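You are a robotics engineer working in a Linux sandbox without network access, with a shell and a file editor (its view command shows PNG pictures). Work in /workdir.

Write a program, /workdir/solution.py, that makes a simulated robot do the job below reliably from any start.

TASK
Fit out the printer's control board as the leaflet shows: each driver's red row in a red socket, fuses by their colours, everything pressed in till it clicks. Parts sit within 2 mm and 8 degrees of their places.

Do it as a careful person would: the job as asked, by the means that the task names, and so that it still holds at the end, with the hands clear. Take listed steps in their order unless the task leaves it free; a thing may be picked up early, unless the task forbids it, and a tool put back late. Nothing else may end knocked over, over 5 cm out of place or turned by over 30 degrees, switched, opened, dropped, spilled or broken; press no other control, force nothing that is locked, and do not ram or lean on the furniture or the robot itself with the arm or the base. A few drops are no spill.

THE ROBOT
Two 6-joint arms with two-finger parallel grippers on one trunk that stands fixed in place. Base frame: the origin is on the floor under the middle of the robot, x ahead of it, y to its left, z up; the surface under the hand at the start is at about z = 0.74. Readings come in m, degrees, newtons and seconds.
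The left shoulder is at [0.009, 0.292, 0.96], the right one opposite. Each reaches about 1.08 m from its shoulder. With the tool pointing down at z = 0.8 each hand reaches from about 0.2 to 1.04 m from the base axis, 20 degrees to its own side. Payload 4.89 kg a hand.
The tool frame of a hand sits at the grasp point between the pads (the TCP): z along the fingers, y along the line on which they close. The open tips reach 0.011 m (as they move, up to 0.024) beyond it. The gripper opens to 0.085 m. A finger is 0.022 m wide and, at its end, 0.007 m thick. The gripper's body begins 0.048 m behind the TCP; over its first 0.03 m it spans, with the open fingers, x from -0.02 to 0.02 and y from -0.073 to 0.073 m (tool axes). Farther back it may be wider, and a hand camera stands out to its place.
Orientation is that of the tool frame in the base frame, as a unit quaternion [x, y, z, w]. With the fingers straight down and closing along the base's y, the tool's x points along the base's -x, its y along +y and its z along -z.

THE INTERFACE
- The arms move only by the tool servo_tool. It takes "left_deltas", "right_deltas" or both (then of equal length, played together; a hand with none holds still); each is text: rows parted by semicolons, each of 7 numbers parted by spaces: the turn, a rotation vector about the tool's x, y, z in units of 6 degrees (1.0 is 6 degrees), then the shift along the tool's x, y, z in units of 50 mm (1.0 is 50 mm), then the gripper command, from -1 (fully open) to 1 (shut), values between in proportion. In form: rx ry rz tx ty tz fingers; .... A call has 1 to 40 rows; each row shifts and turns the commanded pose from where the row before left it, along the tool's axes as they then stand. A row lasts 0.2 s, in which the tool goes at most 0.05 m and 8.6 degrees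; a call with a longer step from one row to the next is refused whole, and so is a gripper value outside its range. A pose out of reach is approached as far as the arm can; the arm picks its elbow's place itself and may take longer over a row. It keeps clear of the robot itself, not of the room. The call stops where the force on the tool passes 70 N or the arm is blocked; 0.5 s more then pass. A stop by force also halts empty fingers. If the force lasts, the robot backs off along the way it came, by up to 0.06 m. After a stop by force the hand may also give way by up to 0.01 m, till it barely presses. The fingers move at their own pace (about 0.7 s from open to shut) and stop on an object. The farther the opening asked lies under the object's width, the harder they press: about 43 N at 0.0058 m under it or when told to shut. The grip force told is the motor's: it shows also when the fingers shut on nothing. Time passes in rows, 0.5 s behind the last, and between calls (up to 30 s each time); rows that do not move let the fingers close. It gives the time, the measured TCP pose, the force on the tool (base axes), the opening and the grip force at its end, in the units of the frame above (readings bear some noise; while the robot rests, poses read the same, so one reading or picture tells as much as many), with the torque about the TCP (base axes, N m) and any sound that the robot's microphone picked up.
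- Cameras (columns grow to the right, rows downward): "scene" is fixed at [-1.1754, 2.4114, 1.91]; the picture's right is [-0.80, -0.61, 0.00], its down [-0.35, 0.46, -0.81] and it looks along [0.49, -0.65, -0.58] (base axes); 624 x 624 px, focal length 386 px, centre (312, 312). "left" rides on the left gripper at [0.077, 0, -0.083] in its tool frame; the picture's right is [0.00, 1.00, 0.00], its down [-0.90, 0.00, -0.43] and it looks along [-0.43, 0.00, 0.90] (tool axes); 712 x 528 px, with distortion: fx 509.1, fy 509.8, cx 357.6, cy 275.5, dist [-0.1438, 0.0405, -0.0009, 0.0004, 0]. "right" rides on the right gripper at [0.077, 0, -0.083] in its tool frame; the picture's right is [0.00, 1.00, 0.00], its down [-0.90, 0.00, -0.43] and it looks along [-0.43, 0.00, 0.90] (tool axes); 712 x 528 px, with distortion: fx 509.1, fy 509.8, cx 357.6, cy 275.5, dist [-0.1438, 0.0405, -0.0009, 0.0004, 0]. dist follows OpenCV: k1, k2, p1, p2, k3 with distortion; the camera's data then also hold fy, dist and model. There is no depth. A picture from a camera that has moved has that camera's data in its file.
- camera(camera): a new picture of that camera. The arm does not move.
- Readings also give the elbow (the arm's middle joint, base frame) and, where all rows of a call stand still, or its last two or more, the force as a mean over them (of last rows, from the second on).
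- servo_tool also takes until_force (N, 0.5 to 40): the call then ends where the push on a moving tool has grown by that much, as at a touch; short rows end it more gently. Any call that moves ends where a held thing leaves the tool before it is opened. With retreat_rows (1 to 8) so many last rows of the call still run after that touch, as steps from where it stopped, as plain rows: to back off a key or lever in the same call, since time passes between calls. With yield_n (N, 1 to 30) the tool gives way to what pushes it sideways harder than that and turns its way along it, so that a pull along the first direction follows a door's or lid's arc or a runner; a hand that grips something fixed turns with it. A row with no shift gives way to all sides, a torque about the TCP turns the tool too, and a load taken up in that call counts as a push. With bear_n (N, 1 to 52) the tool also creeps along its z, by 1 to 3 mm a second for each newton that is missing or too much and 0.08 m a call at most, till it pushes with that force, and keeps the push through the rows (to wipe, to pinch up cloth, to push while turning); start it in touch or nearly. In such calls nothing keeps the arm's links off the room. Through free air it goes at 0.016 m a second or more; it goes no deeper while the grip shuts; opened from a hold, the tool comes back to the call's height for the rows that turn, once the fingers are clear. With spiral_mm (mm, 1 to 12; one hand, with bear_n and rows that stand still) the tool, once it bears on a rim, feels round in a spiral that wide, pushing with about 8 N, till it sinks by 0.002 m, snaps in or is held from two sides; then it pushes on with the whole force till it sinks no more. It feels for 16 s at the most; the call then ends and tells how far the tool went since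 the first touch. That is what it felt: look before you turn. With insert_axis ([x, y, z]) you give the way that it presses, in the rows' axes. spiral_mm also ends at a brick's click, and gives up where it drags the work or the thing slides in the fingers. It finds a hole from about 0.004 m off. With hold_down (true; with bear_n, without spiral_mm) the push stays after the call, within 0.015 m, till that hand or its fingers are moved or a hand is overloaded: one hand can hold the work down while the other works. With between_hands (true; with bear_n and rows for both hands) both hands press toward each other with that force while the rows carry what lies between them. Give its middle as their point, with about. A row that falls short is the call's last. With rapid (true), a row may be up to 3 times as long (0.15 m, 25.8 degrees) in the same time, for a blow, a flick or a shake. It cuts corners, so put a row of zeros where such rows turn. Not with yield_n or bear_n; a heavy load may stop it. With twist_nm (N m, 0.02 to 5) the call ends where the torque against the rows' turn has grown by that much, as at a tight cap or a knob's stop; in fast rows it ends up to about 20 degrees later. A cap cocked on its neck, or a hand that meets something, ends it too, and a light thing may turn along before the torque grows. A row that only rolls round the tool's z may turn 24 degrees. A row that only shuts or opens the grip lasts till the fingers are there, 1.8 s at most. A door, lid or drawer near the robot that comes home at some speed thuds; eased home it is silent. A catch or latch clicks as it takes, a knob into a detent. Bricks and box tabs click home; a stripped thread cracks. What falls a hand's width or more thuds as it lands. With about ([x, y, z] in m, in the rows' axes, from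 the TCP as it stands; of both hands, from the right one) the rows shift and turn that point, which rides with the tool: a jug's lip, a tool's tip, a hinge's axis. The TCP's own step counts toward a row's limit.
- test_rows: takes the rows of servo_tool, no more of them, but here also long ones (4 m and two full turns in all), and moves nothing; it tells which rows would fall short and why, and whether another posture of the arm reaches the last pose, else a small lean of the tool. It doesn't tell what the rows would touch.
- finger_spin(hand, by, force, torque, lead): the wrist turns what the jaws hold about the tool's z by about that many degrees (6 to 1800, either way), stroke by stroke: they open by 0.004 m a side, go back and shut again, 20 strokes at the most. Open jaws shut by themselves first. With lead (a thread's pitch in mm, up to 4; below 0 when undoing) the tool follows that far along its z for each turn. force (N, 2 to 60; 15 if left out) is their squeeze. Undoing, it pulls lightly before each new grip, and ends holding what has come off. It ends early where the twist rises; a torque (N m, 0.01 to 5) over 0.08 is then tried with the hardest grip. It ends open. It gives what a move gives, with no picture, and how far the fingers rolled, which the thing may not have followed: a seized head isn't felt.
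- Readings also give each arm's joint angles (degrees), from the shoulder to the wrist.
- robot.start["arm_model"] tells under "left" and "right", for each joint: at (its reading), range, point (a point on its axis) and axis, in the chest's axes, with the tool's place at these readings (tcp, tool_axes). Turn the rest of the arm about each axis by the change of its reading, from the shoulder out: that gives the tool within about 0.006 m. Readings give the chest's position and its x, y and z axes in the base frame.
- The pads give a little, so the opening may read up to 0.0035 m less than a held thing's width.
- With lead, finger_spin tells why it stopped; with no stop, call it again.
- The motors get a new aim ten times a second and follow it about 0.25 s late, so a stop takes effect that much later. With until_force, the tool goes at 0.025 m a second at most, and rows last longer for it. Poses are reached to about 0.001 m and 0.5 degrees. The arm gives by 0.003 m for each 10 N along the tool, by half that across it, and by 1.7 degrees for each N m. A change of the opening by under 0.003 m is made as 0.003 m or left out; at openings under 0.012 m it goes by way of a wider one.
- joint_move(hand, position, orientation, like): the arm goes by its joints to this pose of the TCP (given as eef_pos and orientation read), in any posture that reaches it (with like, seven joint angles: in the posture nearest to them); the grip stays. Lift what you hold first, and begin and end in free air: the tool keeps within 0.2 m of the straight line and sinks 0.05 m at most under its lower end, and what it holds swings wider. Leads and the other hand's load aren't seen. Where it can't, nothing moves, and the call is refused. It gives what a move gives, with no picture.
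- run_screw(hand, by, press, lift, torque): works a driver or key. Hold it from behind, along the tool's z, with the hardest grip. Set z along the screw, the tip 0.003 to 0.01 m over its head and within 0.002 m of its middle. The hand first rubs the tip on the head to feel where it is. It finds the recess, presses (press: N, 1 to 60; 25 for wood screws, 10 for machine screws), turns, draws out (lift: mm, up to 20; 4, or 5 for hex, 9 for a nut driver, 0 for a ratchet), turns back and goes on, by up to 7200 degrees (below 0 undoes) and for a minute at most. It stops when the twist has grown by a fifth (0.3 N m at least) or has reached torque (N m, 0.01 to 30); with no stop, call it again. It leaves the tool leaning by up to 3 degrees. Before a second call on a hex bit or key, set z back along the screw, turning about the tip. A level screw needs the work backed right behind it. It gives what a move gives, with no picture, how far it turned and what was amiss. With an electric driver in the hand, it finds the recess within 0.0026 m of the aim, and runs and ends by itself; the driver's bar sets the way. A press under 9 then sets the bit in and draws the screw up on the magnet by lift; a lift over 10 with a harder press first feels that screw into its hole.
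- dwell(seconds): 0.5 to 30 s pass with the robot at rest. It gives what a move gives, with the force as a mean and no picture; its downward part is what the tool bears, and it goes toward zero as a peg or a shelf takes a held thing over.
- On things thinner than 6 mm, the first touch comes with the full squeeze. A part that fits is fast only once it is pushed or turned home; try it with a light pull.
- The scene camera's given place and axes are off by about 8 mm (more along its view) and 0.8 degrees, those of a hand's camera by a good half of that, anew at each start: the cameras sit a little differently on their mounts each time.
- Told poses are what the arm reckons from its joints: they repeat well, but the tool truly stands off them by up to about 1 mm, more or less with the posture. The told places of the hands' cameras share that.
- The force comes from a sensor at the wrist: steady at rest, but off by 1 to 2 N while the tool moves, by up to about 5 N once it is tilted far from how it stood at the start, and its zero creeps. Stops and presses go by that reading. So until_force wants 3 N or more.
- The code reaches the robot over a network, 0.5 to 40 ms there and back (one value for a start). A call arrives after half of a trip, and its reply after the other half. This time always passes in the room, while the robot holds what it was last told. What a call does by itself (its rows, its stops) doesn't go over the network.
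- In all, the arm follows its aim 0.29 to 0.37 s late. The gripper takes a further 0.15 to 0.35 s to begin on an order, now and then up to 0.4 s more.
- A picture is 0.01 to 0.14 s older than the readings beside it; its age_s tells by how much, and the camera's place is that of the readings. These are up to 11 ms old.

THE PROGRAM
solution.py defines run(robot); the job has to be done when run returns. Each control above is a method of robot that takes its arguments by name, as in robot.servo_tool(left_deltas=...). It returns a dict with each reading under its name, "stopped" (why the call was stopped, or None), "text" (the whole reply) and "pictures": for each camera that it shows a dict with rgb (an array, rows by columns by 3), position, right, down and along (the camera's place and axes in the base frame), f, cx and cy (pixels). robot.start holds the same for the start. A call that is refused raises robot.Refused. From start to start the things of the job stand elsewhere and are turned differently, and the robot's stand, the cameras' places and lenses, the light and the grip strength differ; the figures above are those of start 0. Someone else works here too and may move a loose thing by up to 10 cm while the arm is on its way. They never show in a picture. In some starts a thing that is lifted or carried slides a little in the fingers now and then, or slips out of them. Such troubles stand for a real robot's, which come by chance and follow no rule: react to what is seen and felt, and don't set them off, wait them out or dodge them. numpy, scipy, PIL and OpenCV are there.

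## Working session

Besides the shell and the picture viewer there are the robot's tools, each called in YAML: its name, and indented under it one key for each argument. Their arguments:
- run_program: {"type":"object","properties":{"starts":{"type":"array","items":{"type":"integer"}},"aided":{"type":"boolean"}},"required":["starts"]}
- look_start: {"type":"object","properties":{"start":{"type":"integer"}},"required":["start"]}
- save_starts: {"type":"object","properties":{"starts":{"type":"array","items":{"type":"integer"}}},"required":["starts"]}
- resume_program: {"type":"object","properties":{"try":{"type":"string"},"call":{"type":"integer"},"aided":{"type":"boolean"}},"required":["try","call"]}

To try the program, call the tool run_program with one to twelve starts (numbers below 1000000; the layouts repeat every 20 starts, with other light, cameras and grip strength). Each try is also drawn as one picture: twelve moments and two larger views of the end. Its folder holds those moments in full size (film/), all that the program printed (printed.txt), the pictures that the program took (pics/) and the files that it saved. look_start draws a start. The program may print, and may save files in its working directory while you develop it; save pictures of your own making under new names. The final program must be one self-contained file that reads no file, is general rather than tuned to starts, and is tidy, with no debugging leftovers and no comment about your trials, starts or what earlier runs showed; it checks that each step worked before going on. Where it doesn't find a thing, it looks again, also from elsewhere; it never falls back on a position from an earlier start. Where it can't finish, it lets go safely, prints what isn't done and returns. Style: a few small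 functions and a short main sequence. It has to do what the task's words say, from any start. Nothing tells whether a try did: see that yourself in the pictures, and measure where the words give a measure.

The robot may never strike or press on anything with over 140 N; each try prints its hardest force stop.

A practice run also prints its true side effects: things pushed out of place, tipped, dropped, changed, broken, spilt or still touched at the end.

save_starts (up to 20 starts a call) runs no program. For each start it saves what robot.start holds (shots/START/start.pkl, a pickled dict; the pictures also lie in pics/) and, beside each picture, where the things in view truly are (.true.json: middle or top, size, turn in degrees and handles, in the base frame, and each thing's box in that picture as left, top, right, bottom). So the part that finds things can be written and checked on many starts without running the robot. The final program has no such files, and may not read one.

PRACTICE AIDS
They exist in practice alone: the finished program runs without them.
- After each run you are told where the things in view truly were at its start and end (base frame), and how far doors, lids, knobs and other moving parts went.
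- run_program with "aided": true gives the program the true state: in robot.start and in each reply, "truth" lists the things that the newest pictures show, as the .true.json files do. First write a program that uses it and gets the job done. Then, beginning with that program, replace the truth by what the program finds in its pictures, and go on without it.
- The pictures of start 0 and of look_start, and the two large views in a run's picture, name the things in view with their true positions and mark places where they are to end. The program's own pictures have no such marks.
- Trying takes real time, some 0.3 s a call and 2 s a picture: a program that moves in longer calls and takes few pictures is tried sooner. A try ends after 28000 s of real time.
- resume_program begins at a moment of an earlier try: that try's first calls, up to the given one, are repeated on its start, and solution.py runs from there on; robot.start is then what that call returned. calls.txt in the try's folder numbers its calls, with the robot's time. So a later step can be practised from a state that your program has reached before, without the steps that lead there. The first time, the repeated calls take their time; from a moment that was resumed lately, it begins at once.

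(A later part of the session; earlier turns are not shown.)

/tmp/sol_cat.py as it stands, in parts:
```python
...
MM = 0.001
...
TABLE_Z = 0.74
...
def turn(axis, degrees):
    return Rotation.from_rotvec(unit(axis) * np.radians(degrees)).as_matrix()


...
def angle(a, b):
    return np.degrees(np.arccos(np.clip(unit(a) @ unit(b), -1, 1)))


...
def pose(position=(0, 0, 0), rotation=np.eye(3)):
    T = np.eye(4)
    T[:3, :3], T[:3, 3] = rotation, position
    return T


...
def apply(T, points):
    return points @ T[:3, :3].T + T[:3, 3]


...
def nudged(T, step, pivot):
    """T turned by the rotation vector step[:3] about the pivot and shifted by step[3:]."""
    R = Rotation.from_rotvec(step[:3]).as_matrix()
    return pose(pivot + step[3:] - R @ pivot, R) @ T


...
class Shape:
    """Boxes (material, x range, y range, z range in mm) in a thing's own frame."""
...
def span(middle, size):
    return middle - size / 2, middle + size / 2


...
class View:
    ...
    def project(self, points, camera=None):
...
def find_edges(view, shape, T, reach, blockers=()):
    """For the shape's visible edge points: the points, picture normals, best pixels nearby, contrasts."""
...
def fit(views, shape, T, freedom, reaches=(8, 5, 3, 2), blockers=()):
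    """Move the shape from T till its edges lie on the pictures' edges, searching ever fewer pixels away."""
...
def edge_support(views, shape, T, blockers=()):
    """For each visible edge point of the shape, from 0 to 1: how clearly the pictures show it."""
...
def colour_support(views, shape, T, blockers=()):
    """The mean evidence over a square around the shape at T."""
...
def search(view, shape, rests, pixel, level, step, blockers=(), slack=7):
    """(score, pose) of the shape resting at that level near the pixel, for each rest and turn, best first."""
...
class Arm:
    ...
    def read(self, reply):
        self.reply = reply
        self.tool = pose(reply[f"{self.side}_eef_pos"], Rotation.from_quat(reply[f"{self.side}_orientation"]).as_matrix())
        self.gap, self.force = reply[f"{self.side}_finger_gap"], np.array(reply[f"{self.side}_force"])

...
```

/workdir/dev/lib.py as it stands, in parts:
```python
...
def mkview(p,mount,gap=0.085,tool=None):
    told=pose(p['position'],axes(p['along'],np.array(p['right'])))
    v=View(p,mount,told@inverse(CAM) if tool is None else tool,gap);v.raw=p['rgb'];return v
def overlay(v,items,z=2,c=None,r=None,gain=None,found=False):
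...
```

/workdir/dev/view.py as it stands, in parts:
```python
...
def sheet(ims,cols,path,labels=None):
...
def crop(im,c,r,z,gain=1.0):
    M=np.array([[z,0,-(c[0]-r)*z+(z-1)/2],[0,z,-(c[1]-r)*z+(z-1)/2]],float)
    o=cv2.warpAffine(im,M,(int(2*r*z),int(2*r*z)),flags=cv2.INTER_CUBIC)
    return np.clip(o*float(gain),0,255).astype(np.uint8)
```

View /workdir/start0/pics/000_right.png

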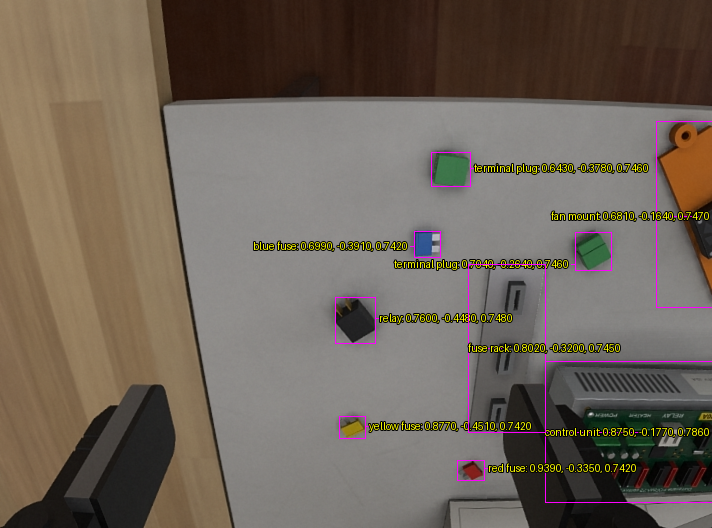

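```bash
cd /workdir; cat dev/view.py; cat runs/006_start18/printed.txt | head -70; ls shots/0 shots/0/pics; python -c "
import json;d=json.load(open('shots/0/pics/000_right.true.json'));print(json.dumps(d)[:2500])"
```

```text
import numpy as np,cv2,pickle
def sheet(ims,cols,path,labels=None):
    h=max(i.shape[0] for i in ims);w=max(i.shape[1] for i in ims)
    rows=(len(ims)+cols-1)//cols
    S=np.zeros((rows*h,cols*w,3),np.uint8)
    for k,i in enumerate(ims):
        i=np.ascontiguousarray(i)
        if labels: cv2.putText(i,str(labels[k]),(3,14),0,0.5,(255,0,255),1,cv2.LINE_AA)
        S[k//cols*h:k//cols*h+i.shape[0],k%cols*w:k%cols*w+i.shape[1]]=i
    cv2.imwrite(path,S[...,::-1])
def crop(im,c,r,z,gain=1.0):
    M=np.array([[z,0,-(c[0]-r)*z+(z-1)/2],[0,z,-(c[1]-r)*z+(z-1)/2]],float)
    o=cv2.warpAffine(im,M,(int(2*r*z),int(2*r*z)),flags=cv2.INTER_CUBIC)
    return np.clip(o*float(gain),0,255).astype(np.uint8)
0.10006018999999998 0.09999131000000004 [[ 0.   -0.9  -0.43  0.08]
 [ 1.    0.   -0.    0.  ]
 [ 0.   -0.43  0.9  -0.08]
 [ 0.    0.    0.    1.  ]]
move [-0.2  -0.01  0.4 ] [ 0.   -0.11  0.11] [0.2 0.2 0. ] 0.0851 None
wait [-0.2   0.09  0.3 ] [ 0.   -0.11  0.11] [0.4 0.2 0.1] 0.0851 None
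move [-0.41 -0.09 -0.7 ] [-0.01  0.19 -0.24] [ 0.1  1.3 -0.4] 0.0851 None
wait [-0.41 -0.09 -0.7 ] [-0.01  0.19 -0.24] [ 0.1  1.4 -0.7] 0.0851 None
move [-0.42  0.79 -0.5 ] [-0.02 -0.13  0.28] [ 1.  -1.4  0.5] 0.0851 None
wait [-0.42  0.79 -0.5 ] [-0.02 -0.13  0.28] [ 0.9 -1.2  0.6] 0.0851 None
move [ 0.43 -0.38  0.33] [ 0.05  0.22 -0.21] [ 0.3  0.6 -0.4] 0.0851 None
wait [ 0.43 -0.28  0.53] [ 0.06  0.11 -0.21] [0.3 0.6 0. ] 0.0851 None
move [-0.96 -0.01  0.22] [-0.09  0.15  0.13] [0.7 0.4 0.7] 0.0851 None
wait [-0.86 -0.01 -0.08] [-0.25  0.17 -0.07] [0.3 0.6 0.6] 0.0851 None
move [ 0.03 -0.51 -0.9 ] [ 0.23 -0.29  0.03] [ 0.6  0.5 -0.5] 0.0851 None
wait [ 0.43 -0.31 -0.5 ] [ 0.21 -0.29  0.14] [ 0.8  0.6 -0.5] 0.0851 None
move [-0.5  0.7  0.6] [-0.11  0.23  0.  ] [0.4 0.3 0.3] 0.0851 None
zero [-0.3  0.2  0.5] [0.   0.34 0.  ] [0.6 0.1 0.1] 0.0851 None
zero [-0.3  0.2  0.5] [0.   0.34 0.  ] [ 0.8 -0.1  0.2] 0.0851 None
again [-0.3  0.2 -0.5] [-0.23 -0.23  0.  ] [ 0.7 -0.2  0.3] 0.0851 None
again [ 0.3 -0.2  0.5] [0.34 0.   0.  ] [ 0.3  0.  -0.3] 0.0851 None
again [ 0.3 -0.1 -0.5] [-0.23  0.23  0.  ] [ 0.4 -0.1  0.1] 0.0851 None
move [0.2 0.2 0.5] [-0.27 -0.31 -0.2 ] [0.2 0.  0. ] 0.0851 None
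zero [0.1 0.2 0.5] [-0.16 -0.28 -0.34] [ 0.3 -0.1  0. ] 0.0851 None
zero [0.1 0.2 0.5] [-0.16 -0.28 -0.34] [0.3 0.1 0.1] 0.0851 None
again [ 0.2  0.1 -0.6] [0.08 0.14 0.13] [0.2 0.2 0.2] 0.0851 None
again [-0.4  0.5  0.4] [0.08 0.14 0.13] [ 0.6  0.5 -0.1] 0.0851 None
again [-0.1 -0.9  0.4] [0.08 0.14 0.13] [0.5 0.5 0.1] 0.0851 None
move [-0.3  0.6 -0.2] [-0.2  -0.11 -0.1 ] [ 0.3 -0.1 -0.1] 0.0851 None
zero [-0.2  0.6 -0.4] [-0.2  -0.11 -0.25] [ 0.3 -0.1 -0.3] 0.0851 None
zero [-0.2  0.6 -0.4] [-0.2  -0.11 -0.25] [ 0.6 -0.4 -0.3] 0.0851 None
again [0.6 0.  0.4] [ 0.23 -0.4   0.26] [0.2 0.  0.2] 0.0851 None
again [-0.2  0.4  0. ] [ 0.08  0.31 -0.25] [ 0.3  0.4 -0.2] 0.0851 None
again [ 0.  -1.2 -0.1] [-0.24 -0.27  0.41] [ 0.2  0.4 -0.2] 0.0851 None
touch 0.0 0.032 0.04200000000000004 [  3.3   5.5 -33.1] None
touch 0.012 0.0317 0.042200000000000015 [ -2.1  -3.9 -37.6] None
touch 0.025 0.032 0.04200000000000004 [ -3.8  -6.6 -38.3] None
touch 0.04 0.044 0.04039999999999999 [ -6.7  -7.3 -30.4] None
touch 0.06 0.064 0.03510000000000002 [ -2.9  -0.4 -18.9] None
time_s: 243.7
left_eef_pos: [0.4552, 0.3702, 1.1093]
left_orientation: [0.0, 1.0, 0.0, 0.0]
left_force: [-0.2, 0.6, -0.1]
left_wrist_torque: [-0.09, -0.03, 0.0]
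left_finger_gap: 0.0851
left_finger_force: 0.0
left_joint angles: [-12.4, -15.8, 0.0, 108.4, 92.6, 90.0, -12.5]
left_elbow: [-0.0517, 0.3879, 1.369]
right_eef_pos: [0.7004, -0.2002, 0.7747]
right_orientation: [0.001, 1.0, -0.006, -0.001]
right_force: [-3.8, 1.6, 10.9]
right_wrist_torque: [-0.5, -0.05, -0.11]
right_finger_gap: 0.0643
right_finger_force: 2.2
right_joint angles: [7.7, 40.7, 0.0, 92.0, 132.5, 90.7, 7.9]
right_elbow: [0.3338, -0.376, 1.2819]
right joints allow a turn about the tool's z of: [160.0, -180.0]
chest position: [-0.0001, 0.0002, 0.96]
chest axes: [[1.0, 0.0, 0.0003], [0.0, 1.0, -0.0001], [-0.0003, 0.0001, 1.0]]
shots/0:
pics
start.pkl

shots/0/pics:
000_left.json
000_left.png
000_left.true.json
000_right.json
000_right.png
000_right.true.json
000_scene.json
000_scene.png
000_scene.true.json
{"time_s": 0.0, "things": [{"name": "control unit", "centre": [0.875, -0.177, 0.786], "size": [0.2, 0.11, 0.093], "yaw": -94.0, "tilt": 0, "foot_top_z": [0.74, 0.833], "box": [545, 361, 739, 502]}, {"name": "stepper driver", "centre": [0.713, -0.037, 0.747], "size": [0.015, 0.02, 0.023], "yaw": 156.0, "tilt": 102, "foot_top_z": [0.737, 0.757]}, {"name": "stepper driver", "centre": [0.707, 0.043, 0.747], "size": [0.015, 0.02, 0.023], "yaw": 89.0, "tilt": 102, "foot_top_z": [0.737, 0.757]}, {"name": "stepper driver", "centre": [0.778, -0.039, 0.747], "size": [0.015, 0.02, 0.023], "yaw": -31.0, "tilt": 102, "foot_top_z": [0.737, 0.757]}, {"name": "stepper driver", "centre": [0.929, 0.033, 0.747], "size": [0.015, 0.02, 0.023], "yaw": -46.0, "tilt": 102, "foot_top_z": [0.737, 0.757]}, {"name": "stepper driver", "centre": [0.751, 0.007, 0.747], "size": [0.015, 0.02, 0.023], "yaw": -98.0, "tilt": 102, "foot_top_z": [0.737, 0.757]}, {"name": "red fuse", "centre": [0.939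, -0.335, 0.742], "size": [0.006, 0.019, 0.019], "yaw": -55.0, "tilt": 88, "foot_top_z": [0.739, 0.746], "box": [457, 460, 484, 480]}, {"name": "blue fuse", "centre": [0.699, -0.391, 0.742], "size": [0.006, 0.019, 0.019], "yaw": 91.0, "tilt": 88, "foot_top_z": [0.739, 0.746], "box": [414, 231, 440, 257]}, {"name": "yellow fuse", "centre": [0.877, -0.451, 0.742], "size": [0.006, 0.019, 0.019], "yaw": -150.0, "tilt": 88, "foot_top_z": [0.739, 0.746], "box": [339, 416, 365, 438]}, {"name": "relay", "centre": [0.76, -0.448, 0.748], "size": [0.022, 0.016, 0.032], "yaw": 125.0, "tilt": 90, "foot_top_z": [0.74, 0.756], "box": [335, 297, 375, 343]}, {"name": "terminal plug", "centre": [0.704, -0.264, 0.746], "size": [0.02, 0.011, 0.022], "yaw": 123.0, "tilt": 90, "foot_top_z": [0.74, 0.751], "box": [575, 232, 611, 270]}, {"name": "terminal plug", "centre": [0.643, -0.378, 0.746], "size": [0.02, 0.011, 0.022], "yaw": -7.0, "tilt": 90, "foot_top_z": [0.74, 0.751], "box": [431, 152, 470, 186]}, {"name": "fan mount", "centre": [0.681, -0.164, 0.747], "size": [0.177, 0.044, 0.015], "yaw": 35.0, "tilt": 0, "foot_top_z": [0.74, 0.755], "box": [656, 121, 740, 307]}, {"name": "fuse rack", "centre": [0.802, -0.32, 0.745], "size": [0.044, 0.168, 0.011], "yaw": -90.0, "tilt": 0, "foot_top_z": [0.74, 0.751], "box": [468, 264, 545, 432]}, {"name": "red tape gun", "centre": [0.816, 0.209, 0.769], "size": [0.307, 0.125, 0.058], "yaw": 10.0, "tilt": 0, "foot_top_z": [0.74, 0.798], "handles": [[0.727, 0.176, 0.769]]}]}
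```

```bash
cd /workdir; cat > dev/c1.py <<'E'
exec(open('/workdir/dev/lib.py').read())
log=pickle.load(open('runs/006_start18/log.pkl','rb'))
mount=np.r_[np.radians([0.08,-0.07,0.48]),np.array([-2.1,-5.4,1.4])*MM]
P=dict(driver=[0.678,-0.016,0.747],stand=[0.805,-0.113,0.751],plug=[0.689,-0.461,0.746],fuse=[0.929,-0.248,0.742],relay=[0.93,-0.377,0.748],fan=[0.657,-0.301,0.747],rack=[0.848,-0.455,0.745])
V=[mkview(p,mount,g,T) for t,p,T,g in log]
if __name__=='__main__':
  ims=[]
  for i in range(6,23):
    t=log[i][0];v=V[i];c=v.project(np.array(P[t]))
    ims.append(crop(v.raw,c,65,2.4,1.3))
  sheet(ims,5,'v/a.png',list(range(6,23)))
E
python dev/c1.py
```

```text
(no output)
```

View /workdir/v/a.png

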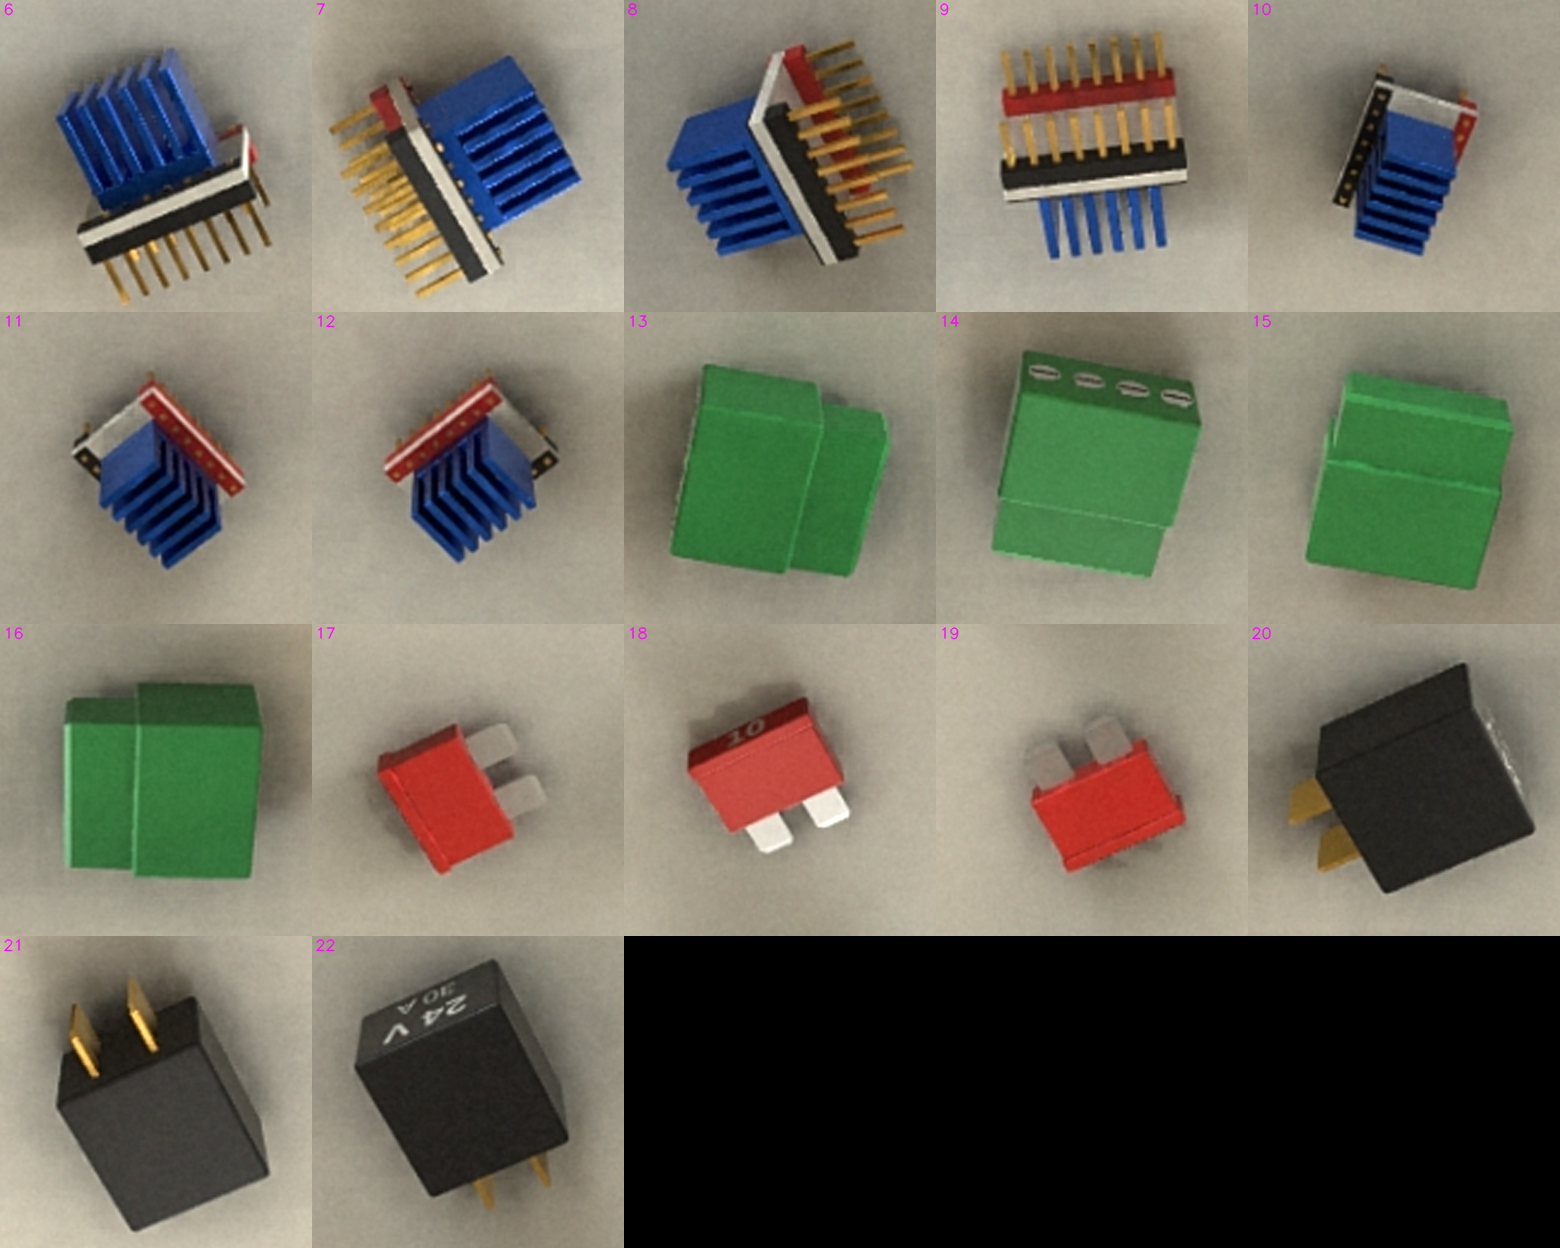

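```bash
cd /workdir; cat > dev/c2.py <<'E'
exec(open('/workdir/dev/c1.py').read().split("if __name__")[0])
def driver(hx=7.6,hy=10.15,hw=2.5,hz=2.5,pz=4.1,tz=4.7,sx=4.75,sy=6.5,sz=17.2,bz=7,ft=1.0,pl=5.8,px=6.35):
    return Shape([("white",(-hx,hx),(-hy,hy),(hz,pz)),("blue",(-sx,sx),(-sy,sy),(pz,bz))]
      +[(c,(s*(hx-hw),s*hx),(-hy,hy),z) for c,s in(("red",-1),("black",1)) for z in((0,hz),(pz,tz))]
      +[("blue",(-sx,sx),span(y,ft),(bz,sz)) for y in np.linspace(-sy+ft/2,sy-ft/2,6)]
      +[("gold",span(s*px,0.7),span(y,0.7),(-pl,0)) for s in(-1,1) for y in (np.arange(8)-3.5)*2.54])
def plug(hx=10,hy=5.5,z0=8,z1=22,bx=9.5,by0=-2.5,by1=5.2):
    return Shape([("green",(-hx,hx),(-hy,hy),(z0,z1)),("green",(-bx,bx),(by0,by1),(0,z0))])
def fuse(hx=2.5,hy=9,z1=10.5,cx=2.8,cy=9.5,z2=12.5,bl=6.5,b0=2,b1=7.2):
    return Shape([("red",(-hx,hx),(-hy,hy),(0,z1)),("red",(-cx,cx),(-cy,cy),(z1,z2))]+[("steel",(-.35,.35),(s*b0,s*b1),(-bl,0)) for s in(-1,1)])
def relay(hx=11,hy=8,z1=24,bl=8,bx=4.5,bw=3.1):
    return Shape([("black",(-hx,hx),(-hy,hy),(0,z1))]+[("gold",span(s*bx,0.8),(-bw,bw),(-bl,0)) for s in(-1,1)])
def rest(shape,R):
    return pose([0,0,-(shape.corners@R.T)[:,2].min()],R)
def locate(vs,shape,rests,p,step=10):
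    v=vs[0];t=time.time()
    g=search(v,shape,rests,v.project(np.array(p)),TABLE_Z,step)
    sc=[(colour_support(vs,shape,T),T) for s,T in g[:12]]
    sc.sort(key=lambda a:-a[0]);t1=time.time()
    T=fit(vs,shape,sc[0][1],(3,3,15,3,3,2))
    print('search',[round(float(s),2) for s,_ in g[:5]],[round(float(s),2) for s,_ in sc[:5]],t1-t,time.time()-t1,edge_support(vs,shape,T).mean())
    return T
def dims(vs,make,T,its=5,fixed=()):
    import inspect
    names=[n for n in inspect.signature(make).parameters if n not in fixed];th=np.array([inspect.signature(make).parameters[n].default for n in names],float);th0=th.copy()
    mk=lambda th:make(**dict(zip(names,th)))
    off=np.zeros((len(vs),2))
    for reach in (6,5,4,3,3,2,2)[-its-2:]:
        sh=mk(th);E=[]
        for v in vs:
            P,N,F,C=find_edges(v,sh,T,reach)
            fr=(P[:,None]-sh.low)/(sh.high-sh.low)
            ok=((fr>-1e-6)&(fr<1+1e-6)).all(2)&(((abs(fr)<1e-6)|(abs(fr-1)<1e-6)).sum(2)==2)
            b=ok.argmax(1);E.append((b,fr[np.arange(len(b)),b],N,F,np.clip(C/0.25,0,1)))
        piv=apply(T,sh.middle);n=len(th)
        def res(x):
            s=mk(x[:n]);TT=nudged(T,x[n:n+6]*[.01,.01,.01,MM,MM,MM],piv);o=x[n+6:].reshape(-1,2);r=[]
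            for v,oo,(b,fr,N,F,w) in zip(vs,o,E):
                e=((v.project(apply(TT,s.low[b]+fr*(s.high-s.low)[b]))+oo-F)*N).sum(1)/(reach/4)
                r.append(w*np.sign(e)*np.sqrt(np.log1p(e*e)))
            return np.r_[np.concatenate(r),(x[:n]-th0)*0.7,o.ravel()*3]
        x=least_squares(res,np.r_[th,np.zeros(6),off.ravel()],diff_step=None,max_nfev=30).x
        th=x[:n];T=nudged(T,x[n:n+6]*[.01,.01,.01,MM,MM,MM],piv);off=x[n+6:].reshape(-1,2)
    sh=mk(th);print(dict(zip(names,th.round(2).tolist())),'off',off.ravel().round(1),'low',apply(T,sh.corners)[:,2].min()*1e3-740,'tilt',angle(T[:3,2],Z),'mid',apply(T,sh.middle))
    return sh,T
if __name__=='__main__':
  ims=[]
  for t,ids,make,rs in [('driver',range(6,10),driver,[turn(Y,102),turn(Y,-102)]),('stand',range(10,13),driver,[np.eye(3)]),('plug',range(13,17),plug,[turn(X,90),turn(X,-90)]),('fuse',range(17,20),fuse,[turn(Y,88)]),('relay',range(20,23),relay,[turn(X,90)])]:
    vs=[V[i] for i in ids];sh=make()
    T=locate(vs,sh,[rest(sh,r) for r in rs],P[t])
    sh,T=dims(vs,make,T)
    for v in vs: ims.append(overlay(v,[(sh,T)],2.4,v.project(apply(T,sh.middle)),65,190))
  sheet(ims,5,'v/a.png')
E
python dev/c2.py
```

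```text
search [0.66, 0.62, 0.54, 0.53, 0.48] [0.56, 0.49, 0.44, 0.4, 0.37] 1.394010305404663 0.5315463542938232 0.6659321824913177
{'hx': 7.62, 'hy': 10.14, 'hw': 2.47, 'hz': 2.4, 'pz': 4.05, 'tz': 4.72, 'sx': 4.96, 'sy': 6.97, 'sz': 16.88, 'bz': 6.98, 'ft': 1.23, 'pl': 6.07, 'px': 6.32} off [-0.  -0.5 -0.8  0.6 -0.6  0.3  0.2 -0.2] low 0.80878541230868 tilt 101.64277626278336 mid [ 0.679 -0.016  0.748]
search [0.68, 0.55, 0.55, 0.53, 0.45] [0.71, 0.61, 0.61, 0.55, 0.5] 0.9355635643005371 0.3048584461212158 0.7032116467508078
{'hx': 7.59, 'hy': 10.07, 'hw': 2.58, 'hz': 2.8, 'pz': 5.44, 'tz': 5.47, 'sx': 4.88, 'sy': 7.02, 'sz': 17.74, 'bz': 8.27, 'ft': 1.24, 'pl': 4.47, 'px': 6.41} off [-0.2  0.  -0.1 -0.  -0.1 -0.1] low 1.3791483761211794 tilt 0.22536399764397105 mid [ 0.806 -0.113  0.753]
search [1.39, 1.37, 1.34, 1.31, 1.31] [1.25, 1.22, 1.21, 1.2, 1.2] 0.3944990634918213 0.10193037986755371 0.6540227223237693
{'hx': 10.08, 'hy': 5.44, 'z0': 7.64, 'z1': 21.24, 'bx': 9.46, 'by0': -2.5, 'by1': 4.59} off [ 0.2  0.2  0.2 -0.2  0.1  0.   0.1 -0. ] low 1.0167102734128548 tilt 90.7516019861688 mid [ 0.689 -0.462  0.747]
search [0.92, 0.91, 0.87, 0.84, 0.82] [0.95, 0.93, 0.89, 0.89, 0.85] 0.3561215400695801 0.08613133430480957 0.7797611763236917
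{'hx': 2.5, 'hy': 8.98, 'z1': 12.43, 'cx': 2.63, 'cy': 9.46, 'z2': 12.41, 'bl': 6.86, 'b0': 1.99, 'b1': 7.25} off [-0.2  0.1 -0.2  0.1 -0.2 -0.1] low 0.6338477989488638 tilt 85.98492696958215 mid [ 0.93  -0.248  0.743]
search [1.02, 1.01, 0.96, 0.96, 0.94] [0.97, 0.95, 0.92, 0.9, 0.86] 0.331866979598999 0.10005068778991699 0.5886635880026831
{'hx': 10.85, 'hy': 7.73, 'z1': 23.6, 'bl': 7.63, 'bx': 4.52, 'bw': 5.19} off [ 0.  -0.2  0.1  0.   0.1  0.1] low 1.0589515150487614 tilt 90.20980357309006 mid [ 0.931 -0.378  0.749]
```

View /workdir/v/a.png

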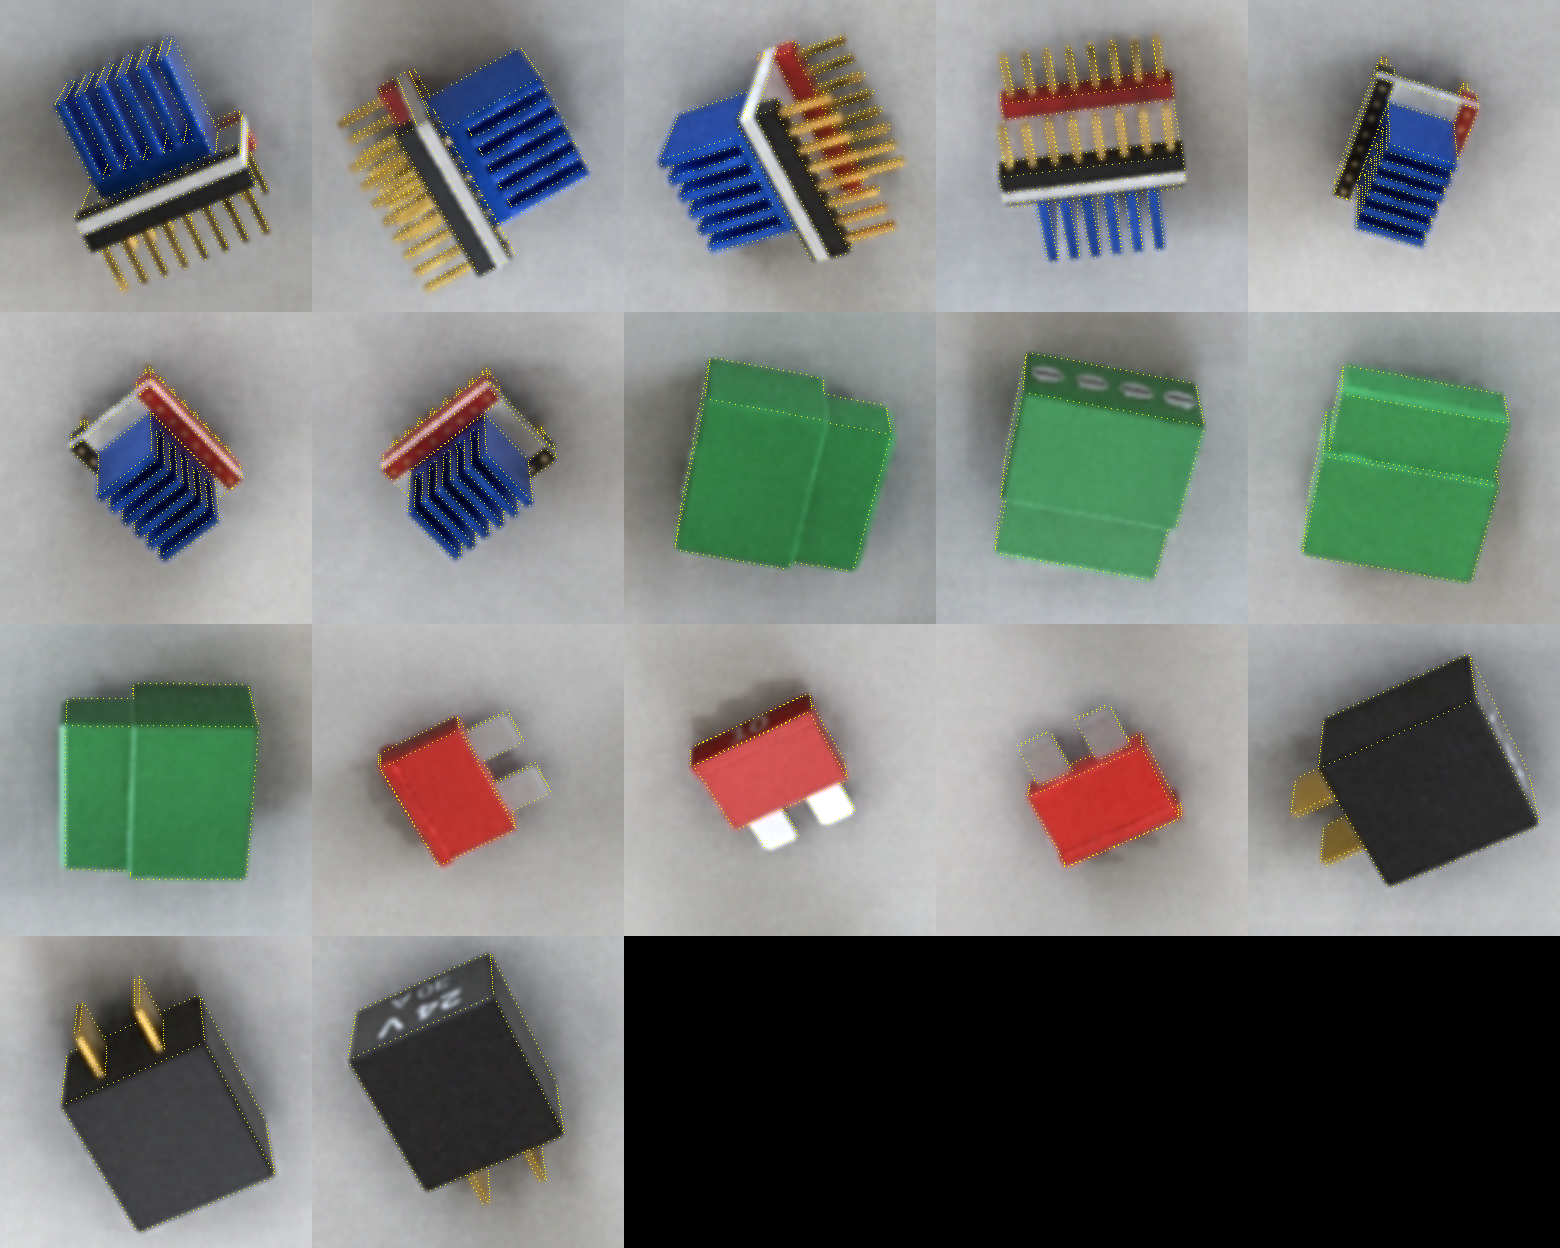

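```bash
cd /workdir; cat > dev/c3.py <<'E'
exec(open('/workdir/dev/c1.py').read().split("if __name__")[0])
ims=[np.clip(V[i].raw*1.25,0,255).astype(np.uint8) for i in (23,24,25,26,28,29)]
sheet(ims,2,'v/a.png')
E
python dev/c3.py
```

```text
(no output)
```

View /workdir/v/a.png

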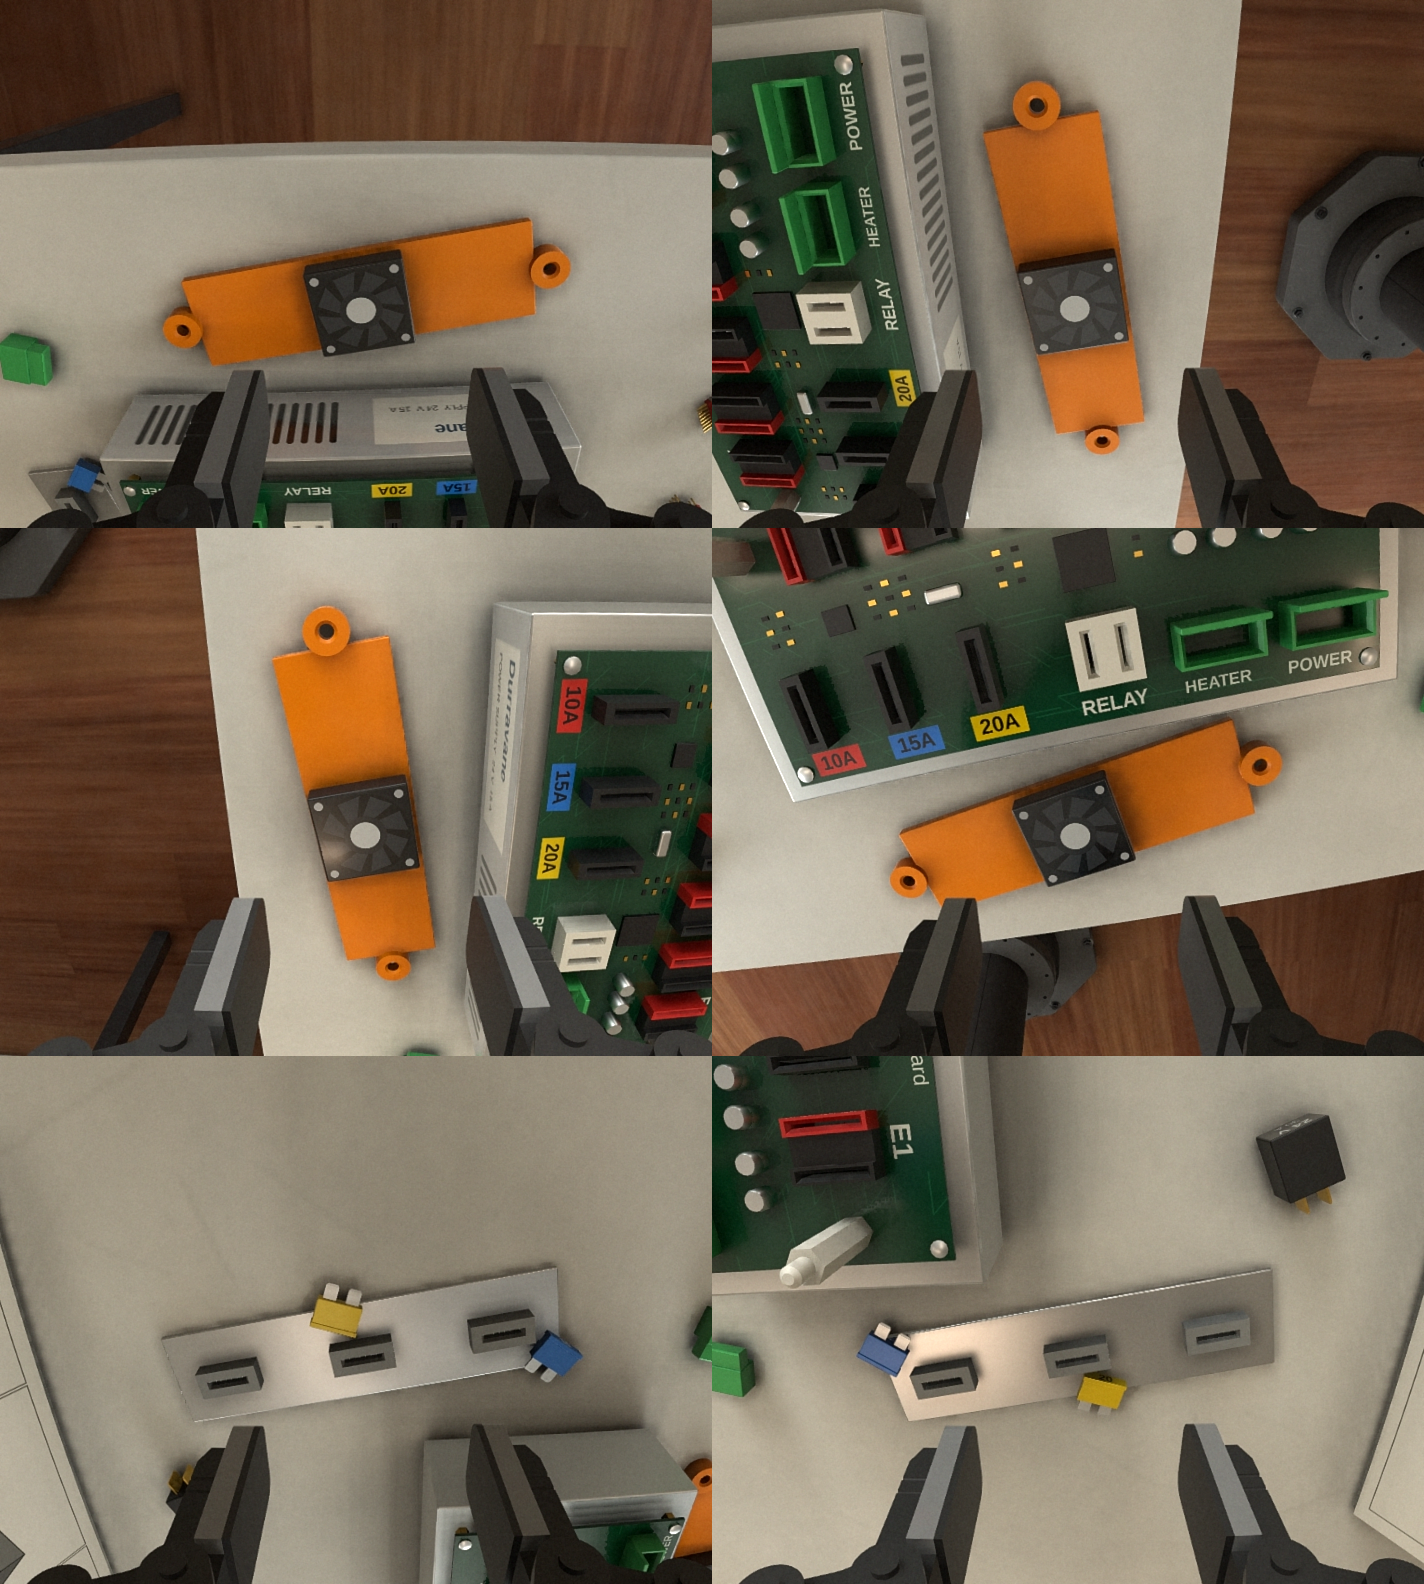

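```bash
cd /workdir; cat > dev/c3.py <<'E'
exec(open('/workdir/dev/c2.py').read().split("if __name__=='__main__':\n  ims=[]\n  for t,ids")[0])
def fan(hx=74,hy=22,z0=0,z1=3.5,f=20,fz=14.5,rz=8,r=8.5):
    return Shape([("orange",(-hx,hx),(-hy,hy),(z0,z1)),("black",(-f,f),(-f,f),(z1,fz))]+[b for s in(-1,1) for b in(("orange",(s*80-r,s*80+r),(-2,2),(0,rz)),("orange",span(s*80,4),(-r,r),(0,rz)))])
def rack(hx=22,hy=84,z1=2,x0=-1,x1=9,w=12,z2=11,pitch=56):
    return Shape([("steel",(-hx,hx),(-hy,hy),(0,z1))]+[("grey",(x0,x1),span(y*pitch,2*w),(z1,z2)) for y in(-1,0,1)])
ims=[]
vs=[V[i] for i in range(23,27)];sh=fan()
T=locate(vs,sh,[np.eye(4)],P['fan'],5);sh,T=dims(vs,fan,T,fixed=('z0',))
for v in vs: ims.append(overlay(v,[(sh,T)],1.4,v.project(apply(T,sh.middle)),230,190))
vs=[V[i] for i in range(28,30)];sh=rack()
best=[]
for yaw in range(0,360,4):
    T=pose([0.848,-0.455,0.741],turn(Z,yaw)); best.append((edge_support(vs,sh,fit(vs,sh,T,(.3,.3,3,3,3,1),(12,6,3))).mean(),yaw)) if abs((yaw%180)-90)<16 else 0
print(sorted(best)[-4:])
T=fit(vs,sh,pose([0.848,-0.455,0.741],turn(Z,max(best)[1])),(.3,.3,3,3,3,1),(12,6,3));sh,T=dims(vs,rack,T)
for v in vs: ims.append(overlay(v,[(sh,T)],1.4,v.project(apply(T,sh.middle)),230,190))
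sheet(ims,3,'v/a.png')
E
python dev/c3.py
```

```text
search [0.49, 0.49, 0.44, 0.44, 0.43] [0.47, 0.47, 0.4, 0.4, 0.4] 0.4998292922973633 0.13668560981750488 0.5636483495668528
{'hx': 73.56, 'hy': 21.89, 'z1': 4.53, 'f': 19.69, 'fz': 14.2, 'rz': 7.4, 'r': 8.37} off [-0.3 -0.3 -0.3  0.  -0.5 -0.1 -0.1 -0.2] low 1.4164436949873789 tilt 0.1304261076631556 mid [ 0.658 -0.301  0.749]
[(np.float64(0.4186947983750949), 280), (np.float64(0.42046142601550707), 104), (np.float64(0.4217808340093003), 276), (np.float64(0.4219121198935501), 284)]
{'hx': 21.78, 'hy': 83.72, 'z1': 0.05, 'x0': -1.48, 'x1': 6.26, 'w': 13.04, 'z2': 8.41, 'pitch': 58.01} off [-0.2 -0.4 -0.2  0.3] low 3.3546266063942767 tilt 0.12443597076168542 mid [ 0.849 -0.455  0.748]
```

View /workdir/v/a.png

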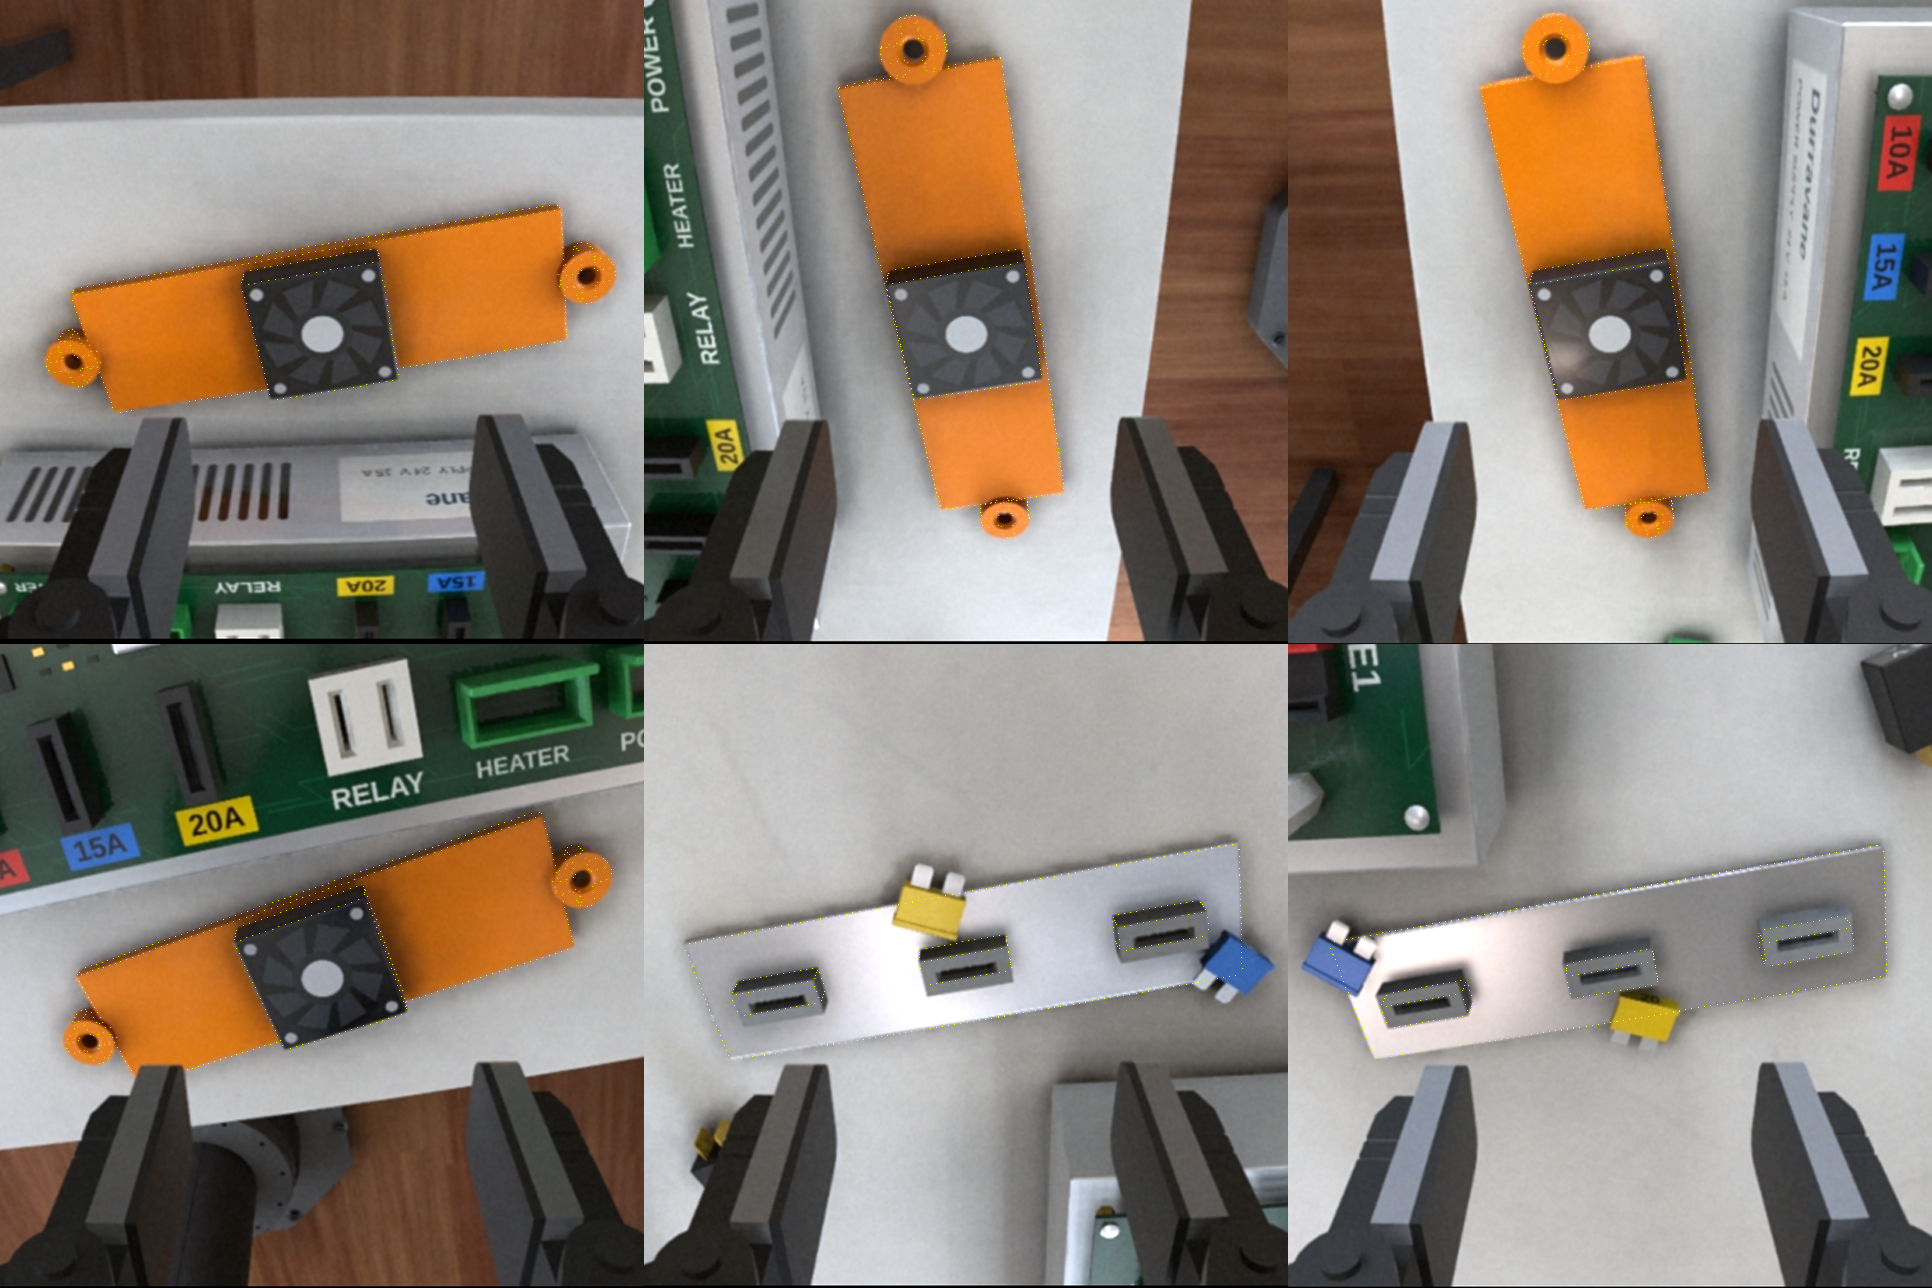

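```bash
cd /workdir; cat > dev/truth.py <<'E'
import json,glob
def truth(n):
    out=[]
    for cam in('scene','left','right'):
        for t in json.load(open(f'/workdir/shots/{n}/pics/000_{cam}.true.json'))['things']:
            if not any(o['name']==t['name'] and o['centre']==t['centre'] for o in out): out.append(t)
    return out
E
cat > dev/c4.py <<'E'
exec(open('/workdir/dev/lib.py').read());from truth import truth
ims=[]
for n in range(20):
    th=truth(n);im=np.full((380,470,3),235,np.uint8);s=500
    c0=np.array([0.82,-0.24]);R0=np.eye(2)
    if n in(5,14): R0=turn(Z,-45)[:2,:2]
    px=lambda p:np.c_[235-((p@R0.T)[:,1]-c0[1])*s,190-((p@R0.T)[:,0]-c0[0])*s]
    for t in sorted(th,key=lambda t:'rack' not in t['name']):
        sz=t['size'];nm=t['name']
        if t['tilt']>45: sz=[0.022,0.022]
        q=np.array([[-1,-1],[1,-1],[1,1],[-1,1]])*np.array(sz[:2])/2@turn(Z,t['yaw'])[:2,:2].T+t['centre'][:2]
        col={'control unit':(0,90,0),'stepper driver':(0,160,255) if t['tilt']>45 else (200,0,200),'red fuse':(255,0,0),'blue fuse':(0,0,200),'yellow fuse':(220,200,0),'relay':(0,0,0),'terminal plug':(0,200,0),'fan mount':(255,130,0),'fuse rack':(170,170,170)}.get(nm,(150,80,80))
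        cv2.fillPoly(im,[np.int32(px(q)*16)],col,cv2.LINE_AA,4)
        if nm!='control unit' and ((('fuse' in nm and 'rack' not in nm) and (t['tilt']!=88 or t['centre'][2]>0.7425)) or (nm=='relay' and (t['tilt']!=90 or t['centre'][2]!=.748)) or (nm=='terminal plug' and (t['tilt']!=90 or t['centre'][2]!=.746)) or (nm=='stepper driver' and t['tilt']!=102) or(nm=='fan mount' and t['tilt']!=0)): print(n,nm,t['tilt'],t['centre'],t['foot_top_z'])
    if n==0: print({t['name'] for k in range(20) for t in truth(k)})
    cv2.line(im,(0,int(190+0.22*s)),(470,int(190+0.22*s)),(0,0,0));cv2.rectangle(im,(0,0),(469,379),(0,0,0))
    ims.append(im)
sheet(ims,4,'v/a.png',list(range(20)))
E
python dev/c4.py
```

```text
{'yellow fuse', 'blue fuse', 'shipping carton back bottom flap', 'stepper driver', 'control unit', 'fuse rack', 'control board leaflet', 'red fuse', 'terminal plug', 'fan mount', 'relay', 'shipping carton right bottom flap', 'shipping carton right wall', 'red tape gun'}
1 stepper driver 0 [0.72, 0.062, 0.751] [0.74, 0.763]
1 stepper driver 0 [0.852, 0.003, 0.751] [0.74, 0.763]
2 stepper driver 0 [0.707, -0.023, 0.751] [0.74, 0.763]
3 stepper driver 0 [0.793, -0.002, 0.751] [0.74, 0.763]Traceback (most recent call last):
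  File "/workdir/dev/c4.py", line 9, in <module>
    sz=t['size'];nm=t['name']
       ~^^^^^^^^
KeyError: 'size'
```

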